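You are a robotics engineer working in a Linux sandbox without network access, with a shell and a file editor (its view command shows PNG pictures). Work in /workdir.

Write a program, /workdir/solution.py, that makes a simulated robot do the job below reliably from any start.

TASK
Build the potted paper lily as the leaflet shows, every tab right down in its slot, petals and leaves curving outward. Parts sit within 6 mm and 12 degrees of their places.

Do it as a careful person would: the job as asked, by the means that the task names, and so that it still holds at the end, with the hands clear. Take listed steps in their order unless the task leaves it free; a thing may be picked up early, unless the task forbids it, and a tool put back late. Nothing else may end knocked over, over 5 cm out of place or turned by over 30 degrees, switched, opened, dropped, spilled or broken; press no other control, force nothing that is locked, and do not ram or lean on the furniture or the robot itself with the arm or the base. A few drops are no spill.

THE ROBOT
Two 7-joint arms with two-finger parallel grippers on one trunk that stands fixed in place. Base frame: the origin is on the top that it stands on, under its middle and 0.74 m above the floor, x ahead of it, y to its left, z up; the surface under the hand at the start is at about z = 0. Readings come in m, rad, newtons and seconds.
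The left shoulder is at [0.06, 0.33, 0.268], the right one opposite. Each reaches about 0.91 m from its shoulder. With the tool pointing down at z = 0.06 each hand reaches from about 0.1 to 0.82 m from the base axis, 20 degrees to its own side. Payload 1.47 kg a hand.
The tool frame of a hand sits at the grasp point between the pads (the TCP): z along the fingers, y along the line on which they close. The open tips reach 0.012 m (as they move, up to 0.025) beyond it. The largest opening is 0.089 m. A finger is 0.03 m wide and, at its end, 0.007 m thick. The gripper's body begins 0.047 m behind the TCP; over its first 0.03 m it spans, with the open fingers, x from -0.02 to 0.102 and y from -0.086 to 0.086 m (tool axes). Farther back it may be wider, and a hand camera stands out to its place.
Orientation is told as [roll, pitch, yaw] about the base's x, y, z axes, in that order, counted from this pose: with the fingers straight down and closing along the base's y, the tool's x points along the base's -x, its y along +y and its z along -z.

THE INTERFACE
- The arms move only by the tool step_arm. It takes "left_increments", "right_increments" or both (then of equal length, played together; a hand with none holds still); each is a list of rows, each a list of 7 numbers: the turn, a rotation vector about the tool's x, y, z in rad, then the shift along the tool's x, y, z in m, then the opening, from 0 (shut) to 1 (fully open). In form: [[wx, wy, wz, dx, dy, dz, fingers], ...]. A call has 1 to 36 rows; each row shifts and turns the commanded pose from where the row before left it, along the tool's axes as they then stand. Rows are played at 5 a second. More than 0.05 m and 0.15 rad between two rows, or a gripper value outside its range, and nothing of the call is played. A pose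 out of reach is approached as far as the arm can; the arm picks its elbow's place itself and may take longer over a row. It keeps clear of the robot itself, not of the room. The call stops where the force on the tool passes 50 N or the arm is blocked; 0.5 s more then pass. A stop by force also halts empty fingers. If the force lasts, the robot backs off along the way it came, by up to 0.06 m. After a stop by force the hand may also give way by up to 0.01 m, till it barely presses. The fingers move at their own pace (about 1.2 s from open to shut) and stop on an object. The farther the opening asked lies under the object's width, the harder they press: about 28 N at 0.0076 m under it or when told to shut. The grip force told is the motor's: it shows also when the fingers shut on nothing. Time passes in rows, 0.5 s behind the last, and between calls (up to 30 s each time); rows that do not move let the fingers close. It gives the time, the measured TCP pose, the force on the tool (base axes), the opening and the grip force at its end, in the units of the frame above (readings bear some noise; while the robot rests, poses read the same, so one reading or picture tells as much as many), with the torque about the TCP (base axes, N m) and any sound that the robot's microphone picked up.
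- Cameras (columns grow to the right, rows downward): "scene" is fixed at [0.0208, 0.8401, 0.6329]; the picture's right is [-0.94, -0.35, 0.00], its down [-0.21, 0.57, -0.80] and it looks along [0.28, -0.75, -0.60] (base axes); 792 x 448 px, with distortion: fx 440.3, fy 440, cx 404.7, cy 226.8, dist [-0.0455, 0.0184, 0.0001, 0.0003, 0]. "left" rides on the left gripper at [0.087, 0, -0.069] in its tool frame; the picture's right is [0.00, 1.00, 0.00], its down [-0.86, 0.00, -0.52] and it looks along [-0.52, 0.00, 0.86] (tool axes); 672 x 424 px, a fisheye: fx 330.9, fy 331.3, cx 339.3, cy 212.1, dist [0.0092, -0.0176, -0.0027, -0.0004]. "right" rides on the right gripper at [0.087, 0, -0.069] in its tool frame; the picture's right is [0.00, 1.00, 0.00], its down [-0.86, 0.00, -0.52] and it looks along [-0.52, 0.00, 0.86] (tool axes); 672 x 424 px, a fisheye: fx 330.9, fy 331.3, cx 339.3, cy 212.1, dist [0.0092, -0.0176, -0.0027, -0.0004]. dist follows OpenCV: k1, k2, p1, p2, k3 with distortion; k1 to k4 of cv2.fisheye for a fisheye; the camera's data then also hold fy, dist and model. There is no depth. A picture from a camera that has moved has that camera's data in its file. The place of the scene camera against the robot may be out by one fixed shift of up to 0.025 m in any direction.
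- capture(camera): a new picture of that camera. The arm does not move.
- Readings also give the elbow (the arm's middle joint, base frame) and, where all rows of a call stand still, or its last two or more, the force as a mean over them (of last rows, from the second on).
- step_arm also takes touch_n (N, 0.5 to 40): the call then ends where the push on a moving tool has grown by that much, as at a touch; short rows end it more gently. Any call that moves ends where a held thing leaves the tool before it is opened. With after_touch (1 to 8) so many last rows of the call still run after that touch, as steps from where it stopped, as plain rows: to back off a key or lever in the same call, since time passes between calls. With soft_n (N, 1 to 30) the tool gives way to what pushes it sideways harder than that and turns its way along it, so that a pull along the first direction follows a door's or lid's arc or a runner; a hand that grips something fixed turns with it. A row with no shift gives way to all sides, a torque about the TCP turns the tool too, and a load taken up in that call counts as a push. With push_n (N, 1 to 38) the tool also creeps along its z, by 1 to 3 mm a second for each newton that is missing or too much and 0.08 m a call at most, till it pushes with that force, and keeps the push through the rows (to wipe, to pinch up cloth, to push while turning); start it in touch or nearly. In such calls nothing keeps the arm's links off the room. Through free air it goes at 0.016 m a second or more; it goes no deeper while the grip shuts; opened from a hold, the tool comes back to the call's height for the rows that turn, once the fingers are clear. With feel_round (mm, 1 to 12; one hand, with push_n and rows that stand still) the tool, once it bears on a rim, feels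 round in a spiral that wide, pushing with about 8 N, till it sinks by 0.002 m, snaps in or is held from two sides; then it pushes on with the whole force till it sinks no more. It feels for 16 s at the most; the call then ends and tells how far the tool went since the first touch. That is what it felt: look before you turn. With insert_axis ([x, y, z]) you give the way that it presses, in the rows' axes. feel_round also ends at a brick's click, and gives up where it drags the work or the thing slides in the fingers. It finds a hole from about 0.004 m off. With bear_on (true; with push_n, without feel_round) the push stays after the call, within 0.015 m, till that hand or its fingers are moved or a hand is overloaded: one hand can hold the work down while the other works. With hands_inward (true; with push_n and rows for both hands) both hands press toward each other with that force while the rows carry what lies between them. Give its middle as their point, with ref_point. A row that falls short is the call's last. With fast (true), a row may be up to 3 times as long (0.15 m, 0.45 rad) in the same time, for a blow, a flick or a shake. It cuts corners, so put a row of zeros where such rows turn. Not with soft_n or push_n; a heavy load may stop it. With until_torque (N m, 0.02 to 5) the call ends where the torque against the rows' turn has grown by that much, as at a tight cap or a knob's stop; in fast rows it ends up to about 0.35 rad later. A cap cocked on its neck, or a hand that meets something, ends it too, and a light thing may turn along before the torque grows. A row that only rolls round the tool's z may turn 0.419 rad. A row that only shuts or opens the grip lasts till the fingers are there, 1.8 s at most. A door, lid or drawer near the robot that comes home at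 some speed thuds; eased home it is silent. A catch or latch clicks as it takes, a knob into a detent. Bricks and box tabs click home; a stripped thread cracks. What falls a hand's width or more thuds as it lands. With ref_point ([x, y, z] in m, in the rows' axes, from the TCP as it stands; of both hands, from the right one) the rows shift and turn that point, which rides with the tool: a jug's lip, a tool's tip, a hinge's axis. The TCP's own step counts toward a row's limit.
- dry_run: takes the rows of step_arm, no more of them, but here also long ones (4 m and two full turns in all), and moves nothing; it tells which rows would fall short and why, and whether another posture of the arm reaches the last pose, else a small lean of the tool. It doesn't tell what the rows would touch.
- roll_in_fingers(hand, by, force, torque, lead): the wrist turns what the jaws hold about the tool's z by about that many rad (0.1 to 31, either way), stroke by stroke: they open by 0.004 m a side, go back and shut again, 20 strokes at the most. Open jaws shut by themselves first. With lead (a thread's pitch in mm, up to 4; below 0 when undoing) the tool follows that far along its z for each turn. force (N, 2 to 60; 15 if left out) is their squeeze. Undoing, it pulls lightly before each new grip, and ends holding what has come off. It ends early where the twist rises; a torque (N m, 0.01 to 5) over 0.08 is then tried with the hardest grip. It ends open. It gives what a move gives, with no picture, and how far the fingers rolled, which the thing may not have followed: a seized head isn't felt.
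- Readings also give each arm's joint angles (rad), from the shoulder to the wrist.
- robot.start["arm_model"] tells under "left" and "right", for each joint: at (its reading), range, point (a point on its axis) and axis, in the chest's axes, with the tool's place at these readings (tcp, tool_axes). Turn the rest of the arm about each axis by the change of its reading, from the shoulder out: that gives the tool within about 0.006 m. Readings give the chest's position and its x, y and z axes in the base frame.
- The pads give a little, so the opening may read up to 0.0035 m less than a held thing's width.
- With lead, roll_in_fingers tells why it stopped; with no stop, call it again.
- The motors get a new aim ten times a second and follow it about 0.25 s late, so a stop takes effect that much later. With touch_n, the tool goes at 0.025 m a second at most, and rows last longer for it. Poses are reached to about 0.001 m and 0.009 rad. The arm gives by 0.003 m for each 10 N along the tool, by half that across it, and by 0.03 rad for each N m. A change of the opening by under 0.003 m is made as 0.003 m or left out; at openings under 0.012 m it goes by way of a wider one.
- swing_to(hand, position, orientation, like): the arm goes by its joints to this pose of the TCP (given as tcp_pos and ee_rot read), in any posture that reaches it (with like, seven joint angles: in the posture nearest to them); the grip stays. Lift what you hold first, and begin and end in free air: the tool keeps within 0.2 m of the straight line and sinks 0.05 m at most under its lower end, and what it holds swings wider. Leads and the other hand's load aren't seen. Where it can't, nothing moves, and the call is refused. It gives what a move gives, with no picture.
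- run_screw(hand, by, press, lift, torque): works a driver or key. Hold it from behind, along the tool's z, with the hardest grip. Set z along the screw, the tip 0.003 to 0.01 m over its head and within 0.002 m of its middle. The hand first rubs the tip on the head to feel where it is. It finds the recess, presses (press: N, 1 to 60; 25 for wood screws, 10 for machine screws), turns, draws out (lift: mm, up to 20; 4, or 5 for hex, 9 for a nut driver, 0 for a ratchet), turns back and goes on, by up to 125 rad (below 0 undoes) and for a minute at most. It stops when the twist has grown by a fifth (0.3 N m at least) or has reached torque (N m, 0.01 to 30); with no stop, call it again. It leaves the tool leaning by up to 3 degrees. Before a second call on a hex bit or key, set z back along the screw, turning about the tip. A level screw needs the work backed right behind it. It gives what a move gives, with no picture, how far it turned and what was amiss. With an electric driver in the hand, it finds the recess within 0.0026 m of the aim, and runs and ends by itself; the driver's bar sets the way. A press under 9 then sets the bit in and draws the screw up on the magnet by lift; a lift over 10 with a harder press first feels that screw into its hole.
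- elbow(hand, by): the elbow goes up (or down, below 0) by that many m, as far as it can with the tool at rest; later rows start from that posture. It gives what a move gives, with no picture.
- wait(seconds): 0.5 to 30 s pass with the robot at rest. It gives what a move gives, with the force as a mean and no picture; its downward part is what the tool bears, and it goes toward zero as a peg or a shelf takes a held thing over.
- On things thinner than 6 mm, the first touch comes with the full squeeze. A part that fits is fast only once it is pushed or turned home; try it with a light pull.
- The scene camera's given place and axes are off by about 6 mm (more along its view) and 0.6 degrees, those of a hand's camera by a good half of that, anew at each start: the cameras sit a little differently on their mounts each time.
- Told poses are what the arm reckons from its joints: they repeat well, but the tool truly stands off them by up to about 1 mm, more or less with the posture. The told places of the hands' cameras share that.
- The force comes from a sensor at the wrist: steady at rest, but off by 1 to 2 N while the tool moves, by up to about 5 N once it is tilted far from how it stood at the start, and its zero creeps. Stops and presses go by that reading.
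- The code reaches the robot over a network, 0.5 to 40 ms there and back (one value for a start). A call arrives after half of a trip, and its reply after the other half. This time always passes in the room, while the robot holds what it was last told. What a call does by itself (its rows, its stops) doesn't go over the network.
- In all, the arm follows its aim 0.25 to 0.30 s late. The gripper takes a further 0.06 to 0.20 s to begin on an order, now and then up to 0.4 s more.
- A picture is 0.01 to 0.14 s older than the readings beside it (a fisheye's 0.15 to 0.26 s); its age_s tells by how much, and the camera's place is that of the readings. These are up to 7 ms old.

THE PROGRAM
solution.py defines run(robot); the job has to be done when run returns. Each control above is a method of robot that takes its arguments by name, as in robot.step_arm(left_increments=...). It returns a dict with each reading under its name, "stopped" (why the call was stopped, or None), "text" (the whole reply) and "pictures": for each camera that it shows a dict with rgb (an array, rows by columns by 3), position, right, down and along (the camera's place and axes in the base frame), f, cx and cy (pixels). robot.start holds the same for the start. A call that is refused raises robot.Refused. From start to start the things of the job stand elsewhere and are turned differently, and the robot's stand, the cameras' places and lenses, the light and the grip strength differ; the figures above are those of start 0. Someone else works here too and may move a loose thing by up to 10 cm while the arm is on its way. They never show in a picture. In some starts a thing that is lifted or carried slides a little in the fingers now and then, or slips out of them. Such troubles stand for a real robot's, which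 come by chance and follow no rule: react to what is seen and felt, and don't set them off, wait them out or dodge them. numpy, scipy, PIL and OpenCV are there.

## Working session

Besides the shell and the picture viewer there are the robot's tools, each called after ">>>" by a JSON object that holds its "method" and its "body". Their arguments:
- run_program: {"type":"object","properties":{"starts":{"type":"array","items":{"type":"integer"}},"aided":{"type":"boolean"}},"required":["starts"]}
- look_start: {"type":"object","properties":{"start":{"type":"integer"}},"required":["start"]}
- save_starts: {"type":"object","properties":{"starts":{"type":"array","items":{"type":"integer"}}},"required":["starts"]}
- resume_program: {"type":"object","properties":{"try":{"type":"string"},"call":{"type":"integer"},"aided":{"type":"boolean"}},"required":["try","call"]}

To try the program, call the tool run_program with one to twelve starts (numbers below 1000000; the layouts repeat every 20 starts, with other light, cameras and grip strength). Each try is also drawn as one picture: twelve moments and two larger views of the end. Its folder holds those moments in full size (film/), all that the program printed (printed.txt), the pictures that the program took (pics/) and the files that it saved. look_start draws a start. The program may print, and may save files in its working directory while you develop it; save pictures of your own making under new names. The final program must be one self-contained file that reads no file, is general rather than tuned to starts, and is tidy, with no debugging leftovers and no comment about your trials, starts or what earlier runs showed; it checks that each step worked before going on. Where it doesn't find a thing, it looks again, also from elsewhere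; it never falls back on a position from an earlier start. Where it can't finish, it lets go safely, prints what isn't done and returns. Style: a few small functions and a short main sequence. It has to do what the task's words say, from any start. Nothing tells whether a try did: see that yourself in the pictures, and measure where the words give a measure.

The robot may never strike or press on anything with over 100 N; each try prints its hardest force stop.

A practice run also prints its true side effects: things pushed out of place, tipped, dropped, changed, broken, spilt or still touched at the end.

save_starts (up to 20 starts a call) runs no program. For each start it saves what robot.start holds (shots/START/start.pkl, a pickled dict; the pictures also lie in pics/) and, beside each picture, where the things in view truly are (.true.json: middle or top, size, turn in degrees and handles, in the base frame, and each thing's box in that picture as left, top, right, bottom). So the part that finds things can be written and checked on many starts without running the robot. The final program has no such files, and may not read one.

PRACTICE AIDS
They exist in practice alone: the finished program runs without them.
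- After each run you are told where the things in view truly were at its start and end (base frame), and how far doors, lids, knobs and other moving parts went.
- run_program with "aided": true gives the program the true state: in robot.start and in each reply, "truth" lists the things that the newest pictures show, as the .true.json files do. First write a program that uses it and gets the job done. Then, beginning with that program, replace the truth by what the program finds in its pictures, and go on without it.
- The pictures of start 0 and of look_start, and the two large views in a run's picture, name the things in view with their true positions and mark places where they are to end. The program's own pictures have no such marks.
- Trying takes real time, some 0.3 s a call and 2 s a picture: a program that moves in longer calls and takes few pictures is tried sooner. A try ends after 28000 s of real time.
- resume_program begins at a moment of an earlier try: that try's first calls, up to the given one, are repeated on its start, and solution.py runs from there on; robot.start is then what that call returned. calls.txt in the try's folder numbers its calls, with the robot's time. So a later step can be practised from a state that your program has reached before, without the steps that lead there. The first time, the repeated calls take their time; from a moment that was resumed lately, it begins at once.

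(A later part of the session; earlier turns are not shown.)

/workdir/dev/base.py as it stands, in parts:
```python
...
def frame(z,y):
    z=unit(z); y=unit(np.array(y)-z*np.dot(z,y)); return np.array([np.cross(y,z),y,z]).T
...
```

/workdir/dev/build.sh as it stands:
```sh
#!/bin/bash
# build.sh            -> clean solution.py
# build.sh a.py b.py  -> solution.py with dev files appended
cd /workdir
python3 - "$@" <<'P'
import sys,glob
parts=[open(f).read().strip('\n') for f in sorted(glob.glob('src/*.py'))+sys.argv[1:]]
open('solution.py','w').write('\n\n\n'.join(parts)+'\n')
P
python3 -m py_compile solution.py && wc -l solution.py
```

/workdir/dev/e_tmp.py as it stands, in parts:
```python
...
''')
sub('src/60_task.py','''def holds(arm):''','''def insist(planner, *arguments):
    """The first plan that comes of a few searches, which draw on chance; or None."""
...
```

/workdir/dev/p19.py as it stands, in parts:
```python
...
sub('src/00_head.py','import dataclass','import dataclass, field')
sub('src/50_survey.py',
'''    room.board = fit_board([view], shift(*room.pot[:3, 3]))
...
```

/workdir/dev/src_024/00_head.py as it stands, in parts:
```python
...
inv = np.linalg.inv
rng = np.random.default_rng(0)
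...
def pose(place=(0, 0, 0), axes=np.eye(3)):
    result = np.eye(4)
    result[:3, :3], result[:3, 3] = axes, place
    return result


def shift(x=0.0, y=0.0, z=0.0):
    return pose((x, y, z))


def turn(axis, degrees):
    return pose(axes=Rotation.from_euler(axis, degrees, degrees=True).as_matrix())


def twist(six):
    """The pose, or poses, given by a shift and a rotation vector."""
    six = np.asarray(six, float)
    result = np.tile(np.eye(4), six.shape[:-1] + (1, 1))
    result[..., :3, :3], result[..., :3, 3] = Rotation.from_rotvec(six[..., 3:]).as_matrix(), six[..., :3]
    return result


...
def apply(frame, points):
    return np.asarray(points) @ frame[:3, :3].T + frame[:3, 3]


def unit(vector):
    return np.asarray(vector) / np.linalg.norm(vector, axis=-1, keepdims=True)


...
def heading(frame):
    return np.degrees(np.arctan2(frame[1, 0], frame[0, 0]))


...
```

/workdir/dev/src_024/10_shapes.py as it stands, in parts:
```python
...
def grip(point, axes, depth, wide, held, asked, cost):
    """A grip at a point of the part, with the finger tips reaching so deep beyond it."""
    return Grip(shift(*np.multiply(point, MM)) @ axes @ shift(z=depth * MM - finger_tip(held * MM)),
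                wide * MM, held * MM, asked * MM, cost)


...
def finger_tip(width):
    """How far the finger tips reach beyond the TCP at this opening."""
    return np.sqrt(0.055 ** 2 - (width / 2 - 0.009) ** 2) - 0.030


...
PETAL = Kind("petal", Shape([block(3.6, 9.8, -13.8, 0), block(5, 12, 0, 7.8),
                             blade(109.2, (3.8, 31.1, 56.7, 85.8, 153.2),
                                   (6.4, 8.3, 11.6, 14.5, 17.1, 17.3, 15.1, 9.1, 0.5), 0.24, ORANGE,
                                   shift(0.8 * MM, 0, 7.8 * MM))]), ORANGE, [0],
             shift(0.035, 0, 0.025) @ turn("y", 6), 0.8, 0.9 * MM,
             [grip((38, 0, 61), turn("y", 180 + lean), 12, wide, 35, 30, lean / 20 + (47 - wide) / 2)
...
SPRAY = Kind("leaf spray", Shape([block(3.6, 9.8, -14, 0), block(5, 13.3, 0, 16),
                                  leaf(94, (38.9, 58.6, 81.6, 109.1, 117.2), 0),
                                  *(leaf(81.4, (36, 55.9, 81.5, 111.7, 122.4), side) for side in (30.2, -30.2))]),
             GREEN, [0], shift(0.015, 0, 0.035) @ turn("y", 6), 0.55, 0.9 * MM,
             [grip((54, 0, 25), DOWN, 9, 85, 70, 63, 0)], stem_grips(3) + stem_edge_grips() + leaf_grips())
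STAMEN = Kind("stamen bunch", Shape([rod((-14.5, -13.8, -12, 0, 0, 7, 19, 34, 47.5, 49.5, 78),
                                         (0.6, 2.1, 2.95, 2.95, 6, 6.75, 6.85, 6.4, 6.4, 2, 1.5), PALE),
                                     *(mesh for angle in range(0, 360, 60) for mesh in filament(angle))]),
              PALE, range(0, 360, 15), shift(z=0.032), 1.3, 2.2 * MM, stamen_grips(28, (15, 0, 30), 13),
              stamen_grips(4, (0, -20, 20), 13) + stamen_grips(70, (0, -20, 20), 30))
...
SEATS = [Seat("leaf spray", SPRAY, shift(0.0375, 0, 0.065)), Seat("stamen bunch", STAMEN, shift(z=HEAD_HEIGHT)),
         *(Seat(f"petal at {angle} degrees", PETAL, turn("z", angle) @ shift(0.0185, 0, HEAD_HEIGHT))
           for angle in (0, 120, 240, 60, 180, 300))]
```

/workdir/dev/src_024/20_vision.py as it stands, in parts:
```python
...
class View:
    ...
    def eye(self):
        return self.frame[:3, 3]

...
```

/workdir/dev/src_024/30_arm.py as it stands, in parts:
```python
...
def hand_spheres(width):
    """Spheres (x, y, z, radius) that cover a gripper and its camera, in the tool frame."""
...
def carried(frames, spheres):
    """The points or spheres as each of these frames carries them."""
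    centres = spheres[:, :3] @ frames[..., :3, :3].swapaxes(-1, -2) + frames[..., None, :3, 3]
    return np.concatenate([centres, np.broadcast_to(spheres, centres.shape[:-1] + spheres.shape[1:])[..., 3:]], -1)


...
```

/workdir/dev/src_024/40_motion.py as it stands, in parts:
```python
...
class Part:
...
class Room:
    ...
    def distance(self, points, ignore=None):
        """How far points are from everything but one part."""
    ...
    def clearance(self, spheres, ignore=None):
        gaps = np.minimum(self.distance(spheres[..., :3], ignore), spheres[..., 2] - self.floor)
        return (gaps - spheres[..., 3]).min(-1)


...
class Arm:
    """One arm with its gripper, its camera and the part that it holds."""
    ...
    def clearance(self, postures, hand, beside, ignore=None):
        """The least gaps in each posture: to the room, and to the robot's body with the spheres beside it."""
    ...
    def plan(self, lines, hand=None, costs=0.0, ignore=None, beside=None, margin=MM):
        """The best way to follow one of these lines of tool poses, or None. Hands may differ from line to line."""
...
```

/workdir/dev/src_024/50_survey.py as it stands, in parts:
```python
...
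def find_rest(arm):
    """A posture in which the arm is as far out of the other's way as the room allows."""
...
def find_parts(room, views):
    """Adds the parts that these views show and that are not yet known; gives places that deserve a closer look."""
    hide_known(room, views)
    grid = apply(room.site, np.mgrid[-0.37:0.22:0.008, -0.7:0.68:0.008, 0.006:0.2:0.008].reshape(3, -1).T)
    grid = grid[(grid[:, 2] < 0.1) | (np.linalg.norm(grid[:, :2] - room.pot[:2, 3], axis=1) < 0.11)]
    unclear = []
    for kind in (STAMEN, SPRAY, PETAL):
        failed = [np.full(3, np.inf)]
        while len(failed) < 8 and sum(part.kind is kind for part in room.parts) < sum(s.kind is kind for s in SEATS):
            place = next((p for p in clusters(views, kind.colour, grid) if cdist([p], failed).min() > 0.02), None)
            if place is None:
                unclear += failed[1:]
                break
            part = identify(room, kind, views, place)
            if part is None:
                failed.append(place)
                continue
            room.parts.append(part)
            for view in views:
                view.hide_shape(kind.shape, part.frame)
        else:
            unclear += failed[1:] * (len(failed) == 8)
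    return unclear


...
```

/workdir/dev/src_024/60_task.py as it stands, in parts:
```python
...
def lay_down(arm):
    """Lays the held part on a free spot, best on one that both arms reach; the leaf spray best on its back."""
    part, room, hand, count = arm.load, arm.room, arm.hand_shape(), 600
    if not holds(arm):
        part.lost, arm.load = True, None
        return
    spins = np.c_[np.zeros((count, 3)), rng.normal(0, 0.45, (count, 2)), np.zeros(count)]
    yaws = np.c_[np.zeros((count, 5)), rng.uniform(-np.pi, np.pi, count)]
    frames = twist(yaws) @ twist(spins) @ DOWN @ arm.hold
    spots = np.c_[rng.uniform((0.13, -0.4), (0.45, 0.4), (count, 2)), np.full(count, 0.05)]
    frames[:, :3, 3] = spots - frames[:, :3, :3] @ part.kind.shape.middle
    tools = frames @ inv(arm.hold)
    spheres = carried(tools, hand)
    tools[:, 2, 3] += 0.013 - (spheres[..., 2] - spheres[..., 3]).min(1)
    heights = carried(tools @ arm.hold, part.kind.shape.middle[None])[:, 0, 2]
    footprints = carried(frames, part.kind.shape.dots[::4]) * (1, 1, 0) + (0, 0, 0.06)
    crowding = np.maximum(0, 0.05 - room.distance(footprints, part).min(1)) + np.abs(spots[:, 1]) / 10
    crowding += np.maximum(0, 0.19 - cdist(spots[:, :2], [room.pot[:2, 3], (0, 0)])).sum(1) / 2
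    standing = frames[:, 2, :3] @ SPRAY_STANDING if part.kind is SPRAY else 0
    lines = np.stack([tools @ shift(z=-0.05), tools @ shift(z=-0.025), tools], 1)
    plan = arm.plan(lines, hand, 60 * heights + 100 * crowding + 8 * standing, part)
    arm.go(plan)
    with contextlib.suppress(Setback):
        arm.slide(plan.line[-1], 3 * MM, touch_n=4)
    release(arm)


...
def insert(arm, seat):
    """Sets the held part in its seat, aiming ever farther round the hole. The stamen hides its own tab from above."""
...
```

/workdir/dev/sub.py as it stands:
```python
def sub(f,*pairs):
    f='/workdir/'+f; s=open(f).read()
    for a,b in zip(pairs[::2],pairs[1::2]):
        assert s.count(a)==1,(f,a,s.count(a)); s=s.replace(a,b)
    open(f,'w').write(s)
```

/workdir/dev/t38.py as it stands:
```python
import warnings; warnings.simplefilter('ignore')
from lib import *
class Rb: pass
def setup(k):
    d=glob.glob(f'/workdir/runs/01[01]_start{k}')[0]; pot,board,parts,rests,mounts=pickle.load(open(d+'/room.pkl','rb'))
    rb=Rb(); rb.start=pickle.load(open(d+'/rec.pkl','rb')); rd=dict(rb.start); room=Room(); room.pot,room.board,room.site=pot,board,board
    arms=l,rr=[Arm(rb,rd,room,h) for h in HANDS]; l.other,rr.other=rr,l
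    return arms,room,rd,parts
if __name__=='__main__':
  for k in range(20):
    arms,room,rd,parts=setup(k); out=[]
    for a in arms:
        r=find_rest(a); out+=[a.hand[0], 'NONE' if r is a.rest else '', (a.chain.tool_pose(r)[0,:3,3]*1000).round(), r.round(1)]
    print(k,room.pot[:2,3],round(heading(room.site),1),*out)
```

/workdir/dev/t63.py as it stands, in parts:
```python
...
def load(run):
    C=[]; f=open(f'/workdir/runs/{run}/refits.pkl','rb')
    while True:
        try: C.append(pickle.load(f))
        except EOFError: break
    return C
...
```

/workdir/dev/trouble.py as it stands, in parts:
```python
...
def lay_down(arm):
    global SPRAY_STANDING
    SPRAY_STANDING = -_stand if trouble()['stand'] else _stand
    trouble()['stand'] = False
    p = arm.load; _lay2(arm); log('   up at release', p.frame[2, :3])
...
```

```bash
cd /workdir/dev && cat > t78.py <<'E'
from t38 import *
kind=SPRAY; V=kind.shape.vertices; com=(kind.shape.middle+np.array([0,0,0.002]))/2*np.array([1.3,1,1.3])
def settle(f):
    for _ in range(1500):
        P=apply(f,V); c=apply(f,com); z=P[:,2]; w=np.exp(-(z-z.min())/.0003); s=(P*w[:,None]).sum(0)/w.sum(); d=(c-s)[:2]
        f=twist([0,0,0,*(np.array([-d[1],d[0]])*.3),0])@f
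    return shift(z=-apply(f,V)[:,2].min())@f
arms,room,rd,parts=setup(0); room.floor=0
C=kind.shape.cloud
for up in ((-.43,0,.9),(-.4,.2,.9)):
    f=pose(axes=Rotation.align_vectors([[0,0,1]],[unit(up)])[0].as_matrix()); f=shift(z=-apply(f,V)[:,2].min())@f
    g=settle(f); print('up',f[2,:3],'settles',g[2,:3])
    for pt in ((54,0,25),(56,0,26),(50,0,26)):
      for lean in (10,14,18):
        for roll in (0,-8,8):
          for depth in (6,3):
            G=grip(pt,turn('y',180-lean)@turn('x',roll),depth,85,70,63,0)
            s=carried(f@G.frame,hand_spheres(G.wide)); c=(s[:,2]-s[:,3]).min()*1000
            s2=carried(f@G.frame,hand_spheres(.068)); c2=(s2[:,2]-s2[:,3]).min()*1000
            loc=apply(inv(G.frame),C)*1000; inb=np.abs(loc[:,0])<15; tip=finger_tip(.07)*1000
            e=[loc[inb&(loc[:,2]<tip)][k(loc[inb&(loc[:,2]<tip)][:,1])] for k in (np.argmin,np.argmax)]
            T=room.pot@SEATS[0].frame@np.array([SPRAY.hover,shift(z=.025),np.eye(4)])@G.frame
            if c>1 : print(' ',pt,lean,roll,depth,'table %.1f %.1f'%(c,c2),'contacts',[(round(p[0]),round(p[1]),round(tip-p[2])) for p in e],'seat',(room.clearance(carried(T,hand_spheres(G.wide)))*1000).round())
G=SPRAY.final[0]; loc=apply(inv(G.frame),C)*1000; inb=np.abs(loc[:,0])<15; print([ (loc[inb][k(loc[inb][:,1])]).round() for k in (np.argmin,np.argmax)], tip)
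E
OMP_NUM_THREADS=1 python3 t78.py
```

```text
up [-0.431  0.     0.902] settles [-0.428 -0.002  0.904]
  (54, 0, 25) 10 0 6 table 7.6 2.4 contacts [(-7, -36, 4), (-8, 35, 4)] seat [60. 45. 20.]
  (54, 0, 25) 10 0 3 table 10.4 5.3 contacts [(-7, -36, 1), (-8, 35, 1)] seat [63. 48. 23.]
  (54, 0, 25) 10 -8 3 table 3.8 -0.2 contacts [(-7, -36, 6), (-1, 35, 3)] seat [62. 47. 22.]
  (54, 0, 25) 10 8 3 table 3.8 -0.2 contacts [(-3, -35, 1), (-8, 35, 6)] seat [62. 47. 22.]
  (54, 0, 25) 14 0 6 table 8.6 3.3 contacts [(-7, -36, 4), (-8, 35, 3)] seat [53. 38. 13.]
  (54, 0, 25) 14 0 3 table 11.5 6.2 contacts [(-7, -36, 1), (-8, 35, 0)] seat [56. 40. 15.]
  (54, 0, 25) 14 -8 6 table 1.8 -2.2 contacts [(-7, -36, 9), (-1, 35, 6)] seat [52. 37. 12.]
  (54, 0, 25) 14 -8 3 table 4.7 0.7 contacts [(-7, -36, 6), (-1, 35, 3)] seat [55. 40. 15.]
  (54, 0, 25) 14 8 6 table 1.8 -2.2 contacts [(-5, -35, 1), (-8, 35, 8)] seat [52. 37. 12.]
  (54, 0, 25) 14 8 3 table 4.7 0.7 contacts [(-3, -35, 0), (-8, 35, 5)] seat [55. 40. 15.]
  (54, 0, 25) 18 0 6 table 9.6 4.3 contacts [(-7, -36, 3), (-8, 35, 3)] seat [46. 30.  5.]
  (54, 0, 25) 18 0 3 table 12.5 7.2 contacts [(-7, -36, 0), (-2, 34, 8)] seat [49. 32.  7.]
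  (54, 0, 25) 18 -8 6 table 2.8 -1.3 contacts [(-7, -36, 8), (-2, 35, 6)] seat [45. 29.  4.]
  (54, 0, 25) 18 -8 3 table 5.7 1.6 contacts [(-7, -36, 5), (-2, 35, 3)] seat [48. 32.  7.]
  (54, 0, 25) 18 8 6 table 2.8 -1.3 contacts [(-5, -35, 1), (-8, 35, 8)] seat [45. 29.  4.]
  (54, 0, 25) 18 8 3 table 5.7 1.6 contacts [(-4, -35, 0), (-8, 35, 5)] seat [48. 32.  7.]
  (56, 0, 26) 10 0 6 table 7.6 2.4 contacts [(-5, -36, 3), (-6, 35, 3)] seat [61. 46. 21.]
  (56, 0, 26) 10 0 3 table 10.5 5.3 contacts [(-5, -36, 0), (-6, 35, 0)] seat [64. 49. 24.]
  (56, 0, 26) 10 -8 3 table 3.8 -0.2 contacts [(-5, -36, 6), (1, 35, 2)] seat [63. 48. 23.]
  (56, 0, 26) 10 8 3 table 3.8 -0.2 contacts [(-1, -35, 0), (-6, 35, 5)] seat [63. 48. 23.]
  (56, 0, 26) 14 0 6 table 8.6 3.3 contacts [(-5, -36, 3), (-6, 35, 3)] seat [54. 39. 14.]
  (56, 0, 26) 14 0 3 table 11.5 6.3 contacts [(-5, -36, 0), (1, 34, 7)] seat [57. 41. 16.]
  (56, 0, 26) 14 -8 6 table 1.9 -2.2 contacts [(-5, -36, 8), (1, 35, 5)] seat [53. 38. 13.]
  (56, 0, 26) 14 -8 3 table 4.8 0.7 contacts [(-5, -36, 5), (1, 35, 2)] seat [56. 41. 16.]
  (56, 0, 26) 14 8 6 table 1.9 -2.2 contacts [(-3, -35, 1), (-6, 35, 8)] seat [53. 38. 13.]
  (56, 0, 26) 14 8 3 table 4.8 0.7 contacts [(1, -35, 2), (-6, 35, 5)] seat [56. 41. 16.]
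  (56, 0, 26) 18 0 6 table 9.6 4.3 contacts [(-5, -36, 3), (-5, 35, 3)] seat [46. 31.  6.]
  (56, 0, 26) 18 0 3 table 12.6 7.3 contacts [(-3, -36, 2), (0, 34, 7)] seat [49. 33.  8.]
  (56, 0, 26) 18 -8 6 table 2.8 -1.3 contacts [(-5, -36, 8), (0, 35, 5)] seat [46. 30.  5.]
  (56, 0, 26) 18 -8 3 table 5.7 1.6 contacts [(-5, -36, 5), (0, 35, 2)] seat [48. 33.  8.]
  (56, 0, 26) 18 8 6 table 2.8 -1.3 contacts [(-3, -35, 0), (-5, 35, 8)] seat [46. 30.  5.]
  (56, 0, 26) 18 8 3 table 5.7 1.6 contacts [(0, -35, 2), (-5, 35, 5)] seat [48. 33.  8.]
  (50, 0, 26) 10 0 6 table 10.2 5.0 contacts [(-11, -36, 2), (-12, 35, 2)] seat [61. 46. 21.]
  (50, 0, 26) 10 0 3 table 13.1 7.9 contacts [(-9, -36, 2), (-5, 34, 6)] seat [64. 49. 24.]
  (50, 0, 26) 10 -8 6 table 3.6 -0.4 contacts [(-11, -36, 8), (-5, 35, 4)] seat [60. 45. 20.]
  (50, 0, 26) 10 -8 3 table 6.4 2.4 contacts [(-11, -36, 5), (-5, 35, 1)] seat [62. 48. 23.]
  (50, 0, 26) 10 8 6 table 3.6 -0.4 contacts [(-7, -35, 2), (-12, 35, 7)] seat [60. 45. 20.]
  (50, 0, 26) 10 8 3 table 6.4 2.4 contacts [(-5, -35, 1), (-12, 35, 4)] seat [62. 48. 23.]
  (50, 0, 26) 14 0 6 table 11.2 5.9 contacts [(-11, -36, 2), (-12, 35, 2)] seat [54. 39. 14.]
  (50, 0, 26) 14 0 3 table 14.1 8.9 contacts [(-9, -36, 1), (-5, 34, 6)] seat [57. 41. 16.]
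  (50, 0, 26) 14 -8 6 table 4.4 0.4 contacts [(-11, -36, 7), (-5, 34, 4)] seat [54. 38. 13.]
  (50, 0, 26) 14 -8 3 table 7.4 3.3 contacts [(-11, -36, 4), (-5, 34, 1)] seat [56. 41. 16.]
  (50, 0, 26) 14 8 6 table 4.4 0.4 contacts [(-7, -35, 1), (-12, 35, 6)] seat [54. 38. 13.]
  (50, 0, 26) 14 8 3 table 7.4 3.3 contacts [(-5, -34, 1), (-12, 35, 3)] seat [56. 41. 16.]
  (50, 0, 26) 18 0 6 table 12.2 6.9 contacts [(-11, -36, 1), (-11, 35, 1)] seat [47. 31.  6.]
  (50, 0, 26) 18 0 3 table 15.2 9.9 contacts [(-9, -36, 0), (-5, 34, 5)] seat [50. 34.  9.]
  (50, 0, 26) 18 -8 6 table 5.4 1.3 contacts [(-11, -37, 6), (-5, 34, 4)] seat [46. 30.  5.]
  (50, 0, 26) 18 -8 3 table 8.3 4.2 contacts [(-11, -37, 3), (-5, 34, 1)] seat [49. 33.  8.]
  (50, 0, 26) 18 8 6 table 5.4 1.3 contacts [(-7, -35, 1), (-11, 36, 6)] seat [46. 30.  5.]
  (50, 0, 26) 18 8 3 table 8.3 4.2 contacts [(-5, -34, 1), (-11, 36, 3)] seat [49. 33.  8.]
up [-0.398  0.199  0.896] settles [-0.425  0.209  0.881]
  (54, 0, 25) 10 0 3 table 3.5 0.1 contacts [(-7, -36, 1), (-8, 35, 1)] seat [63. 48. 23.]
  (54, 0, 25) 10 8 6 table 7.3 2.6 contacts [(-5, -35, 1), (-8, 35, 9)] seat [59. 44. 19.]
  (54, 0, 25) 10 8 3 table 10.2 5.5 contacts [(-3, -35, 1), (-8, 35, 6)] seat [62. 47. 22.]
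  (54, 0, 25) 14 0 6 table 1.6 -1.9 contacts [(-7, -36, 4), (-8, 35, 3)] seat [53. 38. 13.]
  (54, 0, 25) 14 0 3 table 4.5 1.0 contacts [(-7, -36, 1), (-8, 35, 0)] seat [56. 40. 15.]
  (54, 0, 25) 14 8 6 table 8.3 3.6 contacts [(-5, -35, 1), (-8, 35, 8)] seat [52. 37. 12.]
  (54, 0, 25) 14 8 3 table 11.3 6.5 contacts [(-3, -35, 0), (-8, 35, 5)] seat [55. 40. 15.]
  (54, 0, 25) 18 0 6 table 2.6 -0.9 contacts [(-7, -36, 3), (-8, 35, 3)] seat [46. 30.  5.]
  (54, 0, 25) 18 0 3 table 5.5 2.0 contacts [(-7, -36, 0), (-2, 34, 8)] seat [49. 32.  7.]
  (54, 0, 25) 18 8 6 table 9.4 4.6 contacts [(-5, -35, 1), (-8, 35, 8)] seat [45. 29.  4.]
  (54, 0, 25) 18 8 3 table 12.4 7.6 contacts [(-4, -35, 0), (-8, 35, 5)] seat [48. 32.  7.]
  (56, 0, 26) 10 0 3 table 3.6 0.2 contacts [(-5, -36, 0), (-6, 35, 0)] seat [64. 49. 24.]
  (56, 0, 26) 10 8 6 table 7.4 2.7 contacts [(-3, -35, 1), (-6, 35, 8)] seat [60. 45. 20.]
  (56, 0, 26) 10 8 3 table 10.3 5.6 contacts [(-1, -35, 0), (-6, 35, 5)] seat [63. 48. 23.]
  (56, 0, 26) 14 0 6 table 1.7 -1.8 contacts [(-5, -36, 3), (-6, 35, 3)] seat [54. 39. 14.]
  (56, 0, 26) 14 0 3 table 4.6 1.1 contacts [(-5, -36, 0), (1, 34, 7)] seat [57. 41. 16.]
  (56, 0, 26) 14 8 6 table 8.4 3.7 contacts [(-3, -35, 1), (-6, 35, 8)] seat [53. 38. 13.]
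  (56, 0, 26) 14 8 3 table 11.4 6.6 contacts [(1, -35, 2), (-6, 35, 5)] seat [56. 41. 16.]
  (56, 0, 26) 18 0 6 table 2.7 -0.8 contacts [(-5, -36, 3), (-5, 35, 3)] seat [46. 31.  6.]
  (56, 0, 26) 18 0 3 table 5.6 2.1 contacts [(-3, -36, 2), (0, 34, 7)] seat [49. 33.  8.]
  (56, 0, 26) 18 8 6 table 9.5 4.7 contacts [(-3, -35, 0), (-5, 35, 8)] seat [46. 30.  5.]
  (56, 0, 26) 18 8 3 table 12.5 7.7 contacts [(0, -35, 2), (-5, 35, 5)] seat [48. 33.  8.]
  (50, 0, 26) 10 0 6 table 3.1 -0.3 contacts [(-11, -36, 2), (-12, 35, 2)] seat [61. 46. 21.]
  (50, 0, 26) 10 0 3 table 6.0 2.6 contacts [(-9, -36, 2), (-5, 34, 6)] seat [64. 49. 24.]
  (50, 0, 26) 10 8 6 table 9.7 5.1 contacts [(-7, -35, 2), (-12, 35, 7)] seat [60. 45. 20.]
  (50, 0, 26) 10 8 3 table 12.7 8.0 contacts [(-5, -35, 1), (-12, 35, 4)] seat [62. 48. 23.]
  (50, 0, 26) 14 0 6 table 4.1 0.6 contacts [(-11, -36, 2), (-12, 35, 2)] seat [54. 39. 14.]
  (50, 0, 26) 14 0 3 table 7.0 3.5 contacts [(-9, -36, 1), (-5, 34, 6)] seat [57. 41. 16.]
  (50, 0, 26) 14 8 6 table 10.8 6.1 contacts [(-7, -35, 1), (-12, 35, 6)] seat [54. 38. 13.]
  (50, 0, 26) 14 8 3 table 13.8 9.0 contacts [(-5, -34, 1), (-12, 35, 3)] seat [56. 41. 16.]
  (50, 0, 26) 18 0 6 table 5.1 1.6 contacts [(-11, -36, 1), (-11, 35, 1)] seat [47. 31.  6.]
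  (50, 0, 26) 18 0 3 table 8.0 4.5 contacts [(-9, -36, 0), (-5, 34, 5)] seat [50. 34.  9.]
  (50, 0, 26) 18 -8 3 table 1.3 -0.9 contacts [(-11, -37, 3), (-5, 34, 1)] seat [49. 33.  8.]
  (50, 0, 26) 18 8 6 table 11.9 7.1 contacts [(-7, -35, 1), (-11, 36, 6)] seat [46. 30.  5.]
  (50, 0, 26) 18 8 3 table 14.9 10.1 contacts [(-5, -34, 1), (-11, 36, 3)] seat [49. 33.  8.]
[array([ -8., -36.,  10.]), array([-8., 35., 10.])] 18.466483264210535
```

```bash
cd /workdir && python3 - <<'E'
import sys; sys.path.insert(0,'dev')
from sub import sub
sub('src/60_task.py',
"""    spots = np.c_[rng.uniform((0.13, -0.4), (0.45, 0.4), (count, 2)), np.full(count, 0.05)]
""","""    spots = np.c_[rng.uniform((0.13, -0.45), (room.site[0, 3] + 0.05, 0.45), (count, 2)), np.full(count, 0.05)]
""")
sub('src/50_survey.py',
"""    grid = apply(room.site, np.mgrid[-0.37:0.22:0.008, -0.7:0.68:0.008, 0.006:0.2:0.008].reshape(3, -1).T)
    grid = grid[(grid[:, 2] < 0.1) | (np.linalg.norm(grid[:, :2] - room.pot[:2, 3], axis=1) < 0.11)]
""","""    x, y, _ = grid = np.mgrid[-0.37:0.4:0.008, -0.7:0.68:0.008, 0.006:0.2:0.008].reshape(3, -1)
    grid = apply(room.site, grid.T[(x < 0.22) | (np.abs(y + 0.02) > 0.28)])
    grid = grid[(grid[:, 2] < 0.1) | (np.linalg.norm(grid[:, :2] - room.pot[:2, 3], axis=1) < 0.11)]
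""")
E
cd dev; cat > t79.py <<'E'
from t38 import *
for k in range(20):
    arms,room,rd,parts=setup(k); print(k,room.site[:2,3].round(3),round(heading(room.site),1),[ (n[:2],apply(inv(room.site),f[:3,3]).round(2).tolist(),round(f[2,2],1)) for n,f in parts if n!='petal'])
E
python3 t79.py; grep -n "laid\|up at\|surveyed" ../runs/024_start15/log.txt | cut -c1-200; grep -n "laid\|up at\|surveyed" ../runs/024_start4/log.txt | cut -c1-200; cat ../runs/024_start15/printed.txt | tail -5 | cut -c1-200
```

```text
0 [0.315 0.074] -0.2 [('st', [0.18, 0.07, 0.01], np.float64(0.1)), ('le', [0.09, -0.15, 0.03], np.float64(1.0))]
1 [ 0.315 -0.125] 0.0 [('st', [0.21, 0.04, 0.01], np.float64(0.2)), ('le', [0.09, -0.15, 0.02], np.float64(1.0))]
2 [ 0.265 -0.075] 0.2 [('st', [0.06, 0.16, 0.02], np.float64(0.1)), ('le', [0.09, -0.15, 0.02], np.float64(1.0))]
3 [0.314 0.175] 0.1 [('le', [0.09, -0.15, 0.02], np.float64(1.0))]
4 [ 0.265 -0.075] -0.1 [('st', [0.07, 0.1, 0.02], np.float64(0.1)), ('le', [0.09, -0.15, 0.02], np.float64(1.0))]
5 [0.315 0.026] -0.3 [('st', [0.02, 0.14, 0.01], np.float64(0.1)), ('le', [0.1, -0.15, 0.02], np.float64(1.0))]
6 [0.316 0.074] -0.0 [('st', [0.19, 0.08, 0.01], np.float64(0.1)), ('le', [0.09, -0.15, 0.03], np.float64(1.0))]
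7 [ 0.315 -0.025] 0.1 [('st', [0.14, 0.09, 0.02], np.float64(-0.0)), ('le', [0.1, -0.15, 0.02], np.float64(1.0))]
8 [0.314 0.025] -0.2 [('st', [0.03, 0.08, 0.01], np.float64(0.1)), ('le', [0.1, -0.15, 0.02], np.float64(1.0))]
9 [0.264 0.076] -0.1 [('st', [0.1, 0.23, 0.02], np.float64(0.1)), ('le', [0.1, -0.15, 0.02], np.float64(1.0))]
10 [0.315 0.024] -0.1 [('st', [0.19, -0.08, 0.02], np.float64(0.1)), ('le', [0.1, -0.15, 0.02], np.float64(1.0))]
11 [0.315 0.023] 0.1 [('st', [0.17, -0.05, 0.01], np.float64(0.1)), ('le', [0.1, -0.15, 0.02], np.float64(1.0))]
12 [0.315 0.174] 0.0 [('st', [0.03, 0.16, 0.01], np.float64(0.1)), ('le', [0.09, -0.15, 0.02], np.float64(1.0))]
13 [0.314 0.074] 0.0 [('st', [0.14, 0.0, 0.01], np.float64(0.1)), ('le', [0.1, -0.15, 0.02], np.float64(1.0))]
14 [ 0.315 -0.025] -0.1 [('st', [0.14, 0.03, 0.01], np.float64(0.1)), ('le', [0.1, -0.15, 0.02], np.float64(1.0))]
15 [ 0.264 -0.074] 0.1 [('st', [0.1, 0.13, 0.02], np.float64(0.1)), ('le', [0.1, -0.15, 0.02], np.float64(1.0))]
16 [ 0.315 -0.025] -0.1 [('st', [0.14, -0.11, 0.01], np.float64(0.1)), ('le', [0.1, -0.15, 0.02], np.float64(1.0))]
17 [ 0.265 -0.075] -0.1 [('st', [0.14, 0.04, 0.02], np.float64(0.1)), ('le', [0.1, -0.15, 0.02], np.float64(1.0))]
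18 [ 0.315 -0.223] 0.1 [('st', [0.13, 0.04, 0.02], np.float64(0.1)), ('le', [0.1, -0.15, 0.02], np.float64(1.0))]
19 [ 0.315 -0.126] -0.0 [('st', [0.08, -0.13, 0.03], np.float64(-0.0)), ('le', [0.09, -0.15, 0.02], np.float64(1.0))]
44:surveyed 8 st[407  57  23] le[ 360 -252   50] pe[239  86  65] pe[ 240 -236   65] pe[240 156  66] pe[  59 -471   15] pe[240 226  67] pe[ 124 -150   17]
74:   laid leaf spray [0.137 0.136 0.054]
75:   up at release [-0.099 -0.189  0.977]
95:surveyed 8 pe[239  86  65] pe[ 240 -236   65] pe[240 156  66] pe[  59 -471   15] pe[240 226  67] pe[ 124 -150   17] st[409  60  19] le[129 116  27]
115:!! SETBACK the leaf spray has to be laid where it can be taken better
123:   laid leaf spray [0.413 0.195 0.075]
124:   up at release [ 0.461 -0.663  0.591]
174:surveyed 7 pe[239  86  65] pe[ 240 -236   65] pe[240 156  66] pe[  59 -471   15] pe[240 226  67] pe[ 124 -150   17] st[409  60  19]
221:surveyed 7 pe[239  86  65] pe[ 240 -236   65] pe[240 156  66] pe[  59 -471   15] pe[240 226  67] pe[ 124 -150   17] st[409  60  19]
271:surveyed 7 pe[239  86  65] pe[ 240 -236   65] pe[240 156  66] pe[  59 -471   15] pe[240 226  67] pe[ 124 -150   17] st[409  60  19]
320:surveyed 7 pe[239  86  65] pe[ 240 -236   65] pe[240 156  66] pe[  59 -471   15] pe[240 226  67] pe[ 124 -150   17] st[409  60  19]
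369:surveyed 7 pe[239  86  65] pe[ 240 -236   65] pe[240 156  66] pe[  59 -471   15] pe[240 226  67] pe[ 124 -150   17] st[409  60  19]
417:surveyed 7 pe[239  86  65] pe[ 240 -236   65] pe[240 156  66] pe[  59 -471   15] pe[240 226  67] pe[ 124 -150   17] st[409  60  19]
468:surveyed 7 pe[239  86  65] pe[ 240 -236   65] pe[240 156  66] pe[  59 -471   15] pe[240 226  67] pe[ 124 -150   17] st[409  60  19]
515:surveyed 7 pe[239  86  65] pe[ 240 -236   65] pe[240 156  66] pe[  59 -471   15] pe[240 226  67] pe[ 124 -150   17] st[409  60  19]
563:surveyed 7 pe[239  86  65] pe[ 240 -236   65] pe[240 156  66] pe[  59 -471   15] pe[240 226  67] pe[ 124 -150   17] st[409  60  19]
610:surveyed 7 pe[239  86  65] pe[ 240 -236   65] pe[240 156  66] pe[  59 -471   15] pe[240 226  67] pe[ 124 -150   17] st[409  60  19]
660:surveyed 7 pe[239  86  65] pe[ 240 -236   65] pe[240 156  66] pe[  59 -471   15] pe[240 226  67] pe[ 124 -150   17] st[409  60  19]
713:surveyed 7 pe[239  86  65] pe[ 240 -236   65] pe[240 156  66] pe[  59 -471   15] pe[240 226  67] pe[ 124 -150   17] st[409  60  19]
46:surveyed 8 st[374  43  20] le[ 360 -253   50] pe[ 269 -465   18] pe[ 133 -243   17] pe[240  85  66] pe[241 154  67] pe[ 240 -305   66] pe[ 78 183  13]
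76:   laid leaf spray [0.431 0.2   0.045]
77:   up at release [-0.355  0.12   0.927]
97:surveyed 8 st[374  43  20] pe[ 269 -465   18] pe[ 133 -243   17] pe[240  85  66] pe[241 154  67] pe[ 240 -305   66] pe[ 78 183  13] le[429 207  38]
132:surveyed 8 st[374  43  20] pe[ 269 -465   18] pe[ 133 -243   17] pe[240  85  66] pe[241 154  67] pe[ 240 -305   66] pe[ 78 183  13] le[428 207  38]
173:surveyed 8 st[374  43  20] pe[ 269 -465   18] pe[ 133 -243   17] pe[240  85  66] pe[241 154  67] pe[ 240 -305   66] pe[ 78 183  13] le[429 207  36]
192:!! SETBACK the leaf spray has to be laid where it can be taken better
198:   laid leaf spray [0.357 0.306 0.055]
199:   up at release [-0.312 -0.933  0.18 ]
216:surveyed 8 st[374  43  20] pe[ 269 -465   18] pe[ 133 -243   17] pe[240  85  66] pe[241 154  67] pe[ 240 -305   66] pe[ 78 183  13] le[331 306  28]
234:!! SETBACK the leaf spray has to be laid where it can be taken better
241:   laid leaf spray [0.423 0.17  0.072]
242:   up at release [ 0.524 -0.044  0.851]
262:surveyed 8 st[374  43  20] pe[ 269 -465   18] pe[ 133 -243   17] pe[240  85  66] pe[241 154  67] pe[ 240 -305   66] pe[ 78 183  13] le[438 139  34]
298:surveyed 8 st[374  43  20] pe[ 269 -465   18] pe[ 133 -243   17] pe[240  85  66] pe[241 154  67] pe[ 240 -305   66] pe[ 78 183  13] le[438 138  33]
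329:surveyed 8 st[374  43  20] pe[ 269 -465   18] pe[ 133 -243   17] pe[240  85  66] pe[241 154  67] pe[ 240 -305   66] pe[ 78 183  13] le[437 138  35]
359:surveyed 8 st[374  43  20] pe[ 269 -465   18] pe[ 133 -243   17] pe[240  85  66] pe[241 154  67] pe[ 240 -305   66] pe[ 78 183  13] le[436 138  35]
391:surveyed 8 st[374  43  20] pe[ 269 -465   18] pe[ 133 -243   17] pe[240  85  66] pe[241 154  67] pe[ 240 -305   66] pe[ 78 183  13] le[437 139  35]
423:surveyed 8 st[374  43  20] pe[ 269 -465   18] pe[ 133 -243   17] pe[240  85  66] pe[241 154  67] pe[ 240 -305   66] pe[ 78 183  13] le[440 140  30]
455:surveyed 8 st[374  43  20] pe[ 269 -465   18] pe[ 133 -243   17] pe[240  85  66] pe[241 154  67] pe[ 240 -305   66] pe[ 78 183  13] le[437 139  35]
486:surveyed 8 st[374  43  20] pe[ 269 -465   18] pe[ 133 -243   17] pe[240  85  66] pe[241 154  67] pe[ 240 -305   66] pe[ 78 183  13] le[438 139  34]
519:surveyed 8 st[374  43  20] pe[ 269 -465   18] pe[ 133 -243   17] pe[240  85  66] pe[241 154  67] pe[ 240 -305   66] pe[ 78 183  13] le[439 139  32]
Trying again: no leaf spray is to be seen
Trying again: no leaf spray is to be seen
Giving up: no leaf spray is to be seen
Not done: leaf spray, stamen bunch, petal at 0 degrees, petal at 120 degrees, petal at 240 degrees, petal at 60 degrees, petal at 180 degrees, petal at 300 degrees
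real 1187 calls 821
```

```bash
cd /workdir/dev; cat > t80.py <<'E'
from t38 import *
K={k.name:k for k in (PETAL,SPRAY,STAMEN)}
class Stop(Exception): pass
def go(s,plan):
    if plan is None: print('   none'); raise Stop
    f=plan.line[-1]@s.hold; m=apply(f,s.load.kind.shape.middle); c=apply(f,s.load.kind.shape.cloud)*(1,1,0)+(0,0,.06)
    print('   ',s.hand[0],s.load.kind.name[:2],'rel',apply(inv(s.room.site),m).round(2),'abs',m[:2].round(2),'up',f[2,:3].round(1),'free %.3f'%s.room.distance(c,s.load).min(),'cost %.1f'%plan.cost); raise Stop
Arm.go=go
import lib
for k in (4,15,3,18,12,0):
    arms,room,rd,parts=setup(k); room.floor=0
    for a in arms: a.rest=find_rest(a)
    print(k,room.pot[:2,3])
    for a in arms:
      for kind,g in ((SPRAY,grip((0,0,3),turn('y',120)@turn('z',180),4,24,13.3,5,0)),(PETAL,PETAL.final[0])):
        room.parts=[Part(K[n],f) for n,f in parts if n!='leaf spray']
        a.load=Part(kind,np.eye(4)); a.hold=inv(g.frame); a.opening=g.asked; a.grip=g; a.readings[a.hand+'_width']=g.held
        try: lay_down(a)
        except Stop: pass
        a.load=None
E
cat lib.py | head -12; OMP_NUM_THREADS=1 python3 t80.py
```

```text
import sys,glob,pickle,os,json,time; sys.path.insert(0,'/workdir/dev')
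for f in sorted(glob.glob('/workdir/src/*.py')): exec(compile(open(f).read(),f,'exec'))
np.set_printoptions(precision=3,suppress=True,linewidth=170)
def sheet(T,cols,out):
    T=list(T)
    while len(T)%cols: T.append(0*T[0])
    cv2.imwrite(out,np.vstack([np.hstack(T[i:i+cols]) for i in range(0,len(T),cols)]))
def tile(view,shape,frame,size=320,gam=.7,marks=()):
    p=view.outline(shape,frame)[1]
    if len(p)<2: return np.zeros((size,size,3),np.uint8)
    q=np.vstack([p]+[np.atleast_2d(m) for m in marks])
    m=(q.min(0)+q.max(0))/2; z=size/((q.max(0)-q.min(0)).max()+20); A=np.array([[z,0,size/2-z*m[0]],[0,z,size/2-z*m[1]]])
4 [ 0.264 -0.075]
    l le rel [-0.05  0.47  0.06] abs [0.22 0.39] up [-0.5  0.8 -0.3] free 0.060 cost 7.9
    l pe rel [-0.11  0.19  0.04] abs [0.15 0.11] up [-0.6 -0.2  0.8] free 0.045 cost 6.6
    r le rel [-0.03  0.37  0.06] abs [0.24 0.29] up [-0.9  0.3 -0.4] free 0.042 cost 8.5
    r pe rel [-0.    0.36  0.06] abs [0.27 0.28] up [-0.2 -0.4  0.9] free 0.049 cost 7.1
15 [ 0.265 -0.075]
    l le rel [-0.01  0.46  0.06] abs [0.26 0.39] up [-0.9  0.3 -0.4] free 0.060 cost 8.3
    l pe rel [-0.11  0.19  0.07] abs [0.15 0.12] up [0.2 0.5 0.8] free 0.041 cost 6.8
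    r le rel [-0.13  0.22  0.06] abs [0.13 0.14] up [-0.7  0.6  0.3] free 0.052 cost 10.7
    r pe rel [-0.11  0.22  0.04] abs [0.16 0.14] up [-0.6  0.1  0.8] free 0.032 cost 6.4
3 [0.314 0.175]
    l le rel [-0.12 -0.17  0.07] abs [0.2 0. ] up [-0.9  0.2 -0.3] free 0.041 cost 6.8
    l pe rel [-0.15 -0.3   0.04] abs [ 0.17 -0.12] up [-0.7 -0.   0.7] free 0.052 cost 5.6
    r le rel [-0.18 -0.31  0.06] abs [ 0.14 -0.13] up [-0.8 -0.6 -0.3] free 0.035 cost 7.5
    r pe rel [-0.13 -0.3   0.04] abs [ 0.18 -0.12] up [-0.3  0.8  0.5] free 0.052 cost 4.7
18 [ 0.315 -0.225]
    l le rel [-0.    0.37  0.06] abs [0.31 0.15] up [-0.6  0.4 -0.7] free 0.042 cost 3.3
    l pe rel [0.04 0.36 0.04] abs [0.36 0.14] up [-0.7  0.1  0.7] free 0.052 cost 4.3
    r le rel [-0.1   0.35  0.07] abs [0.21 0.12] up [-1.  -0.1 -0.2] free 0.046 cost 8.7
    r pe rel [-0.13  0.23  0.06] abs [0.18 0.01] up [-0.1 -0.5  0.9] free 0.048 cost 5.1
12 [0.315 0.175]
    l le rel [-0.1  -0.38  0.06] abs [ 0.21 -0.2 ] up [-0.8  0.6 -0.2] free 0.052 cost 7.5
    l pe rel [-0.13 -0.1   0.05] abs [0.18 0.07] up [-0.3 -0.5  0.8] free 0.049 cost 5.4
    r le rel [-0.08 -0.46  0.07] abs [ 0.23 -0.28] up [-0.9 -0.  -0.3] free 0.060 cost 8.4
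    r pe rel [-0.03 -0.41  0.04] abs [ 0.29 -0.24] up [-0.5 -0.6  0.7] free 0.055 cost 5.0
0 [0.315 0.075]
    l le rel [-0.18  0.13  0.06] abs [0.13 0.2 ] up [-0.8 -0.5 -0.3] free 0.043 cost 7.7
    l pe rel [-0.12 -0.12  0.06] abs [ 0.19 -0.04] up [-0.2  0.5  0.8] free 0.042 cost 6.5
    r le rel [-0.12  0.19  0.06] abs [0.2  0.26] up [-0.8 -0.5 -0.3] free 0.046 cost 8.0
    r pe rel [ 0.02 -0.34  0.04] abs [ 0.33 -0.26] up [-0.6 -0.3  0.8] free 0.048 cost 5.8
```

```bash
cd /workdir && cp -r src dev/src_025 && dev/build.sh dev/debug.py dev/trouble.py
```

```text
1761 solution.py
```

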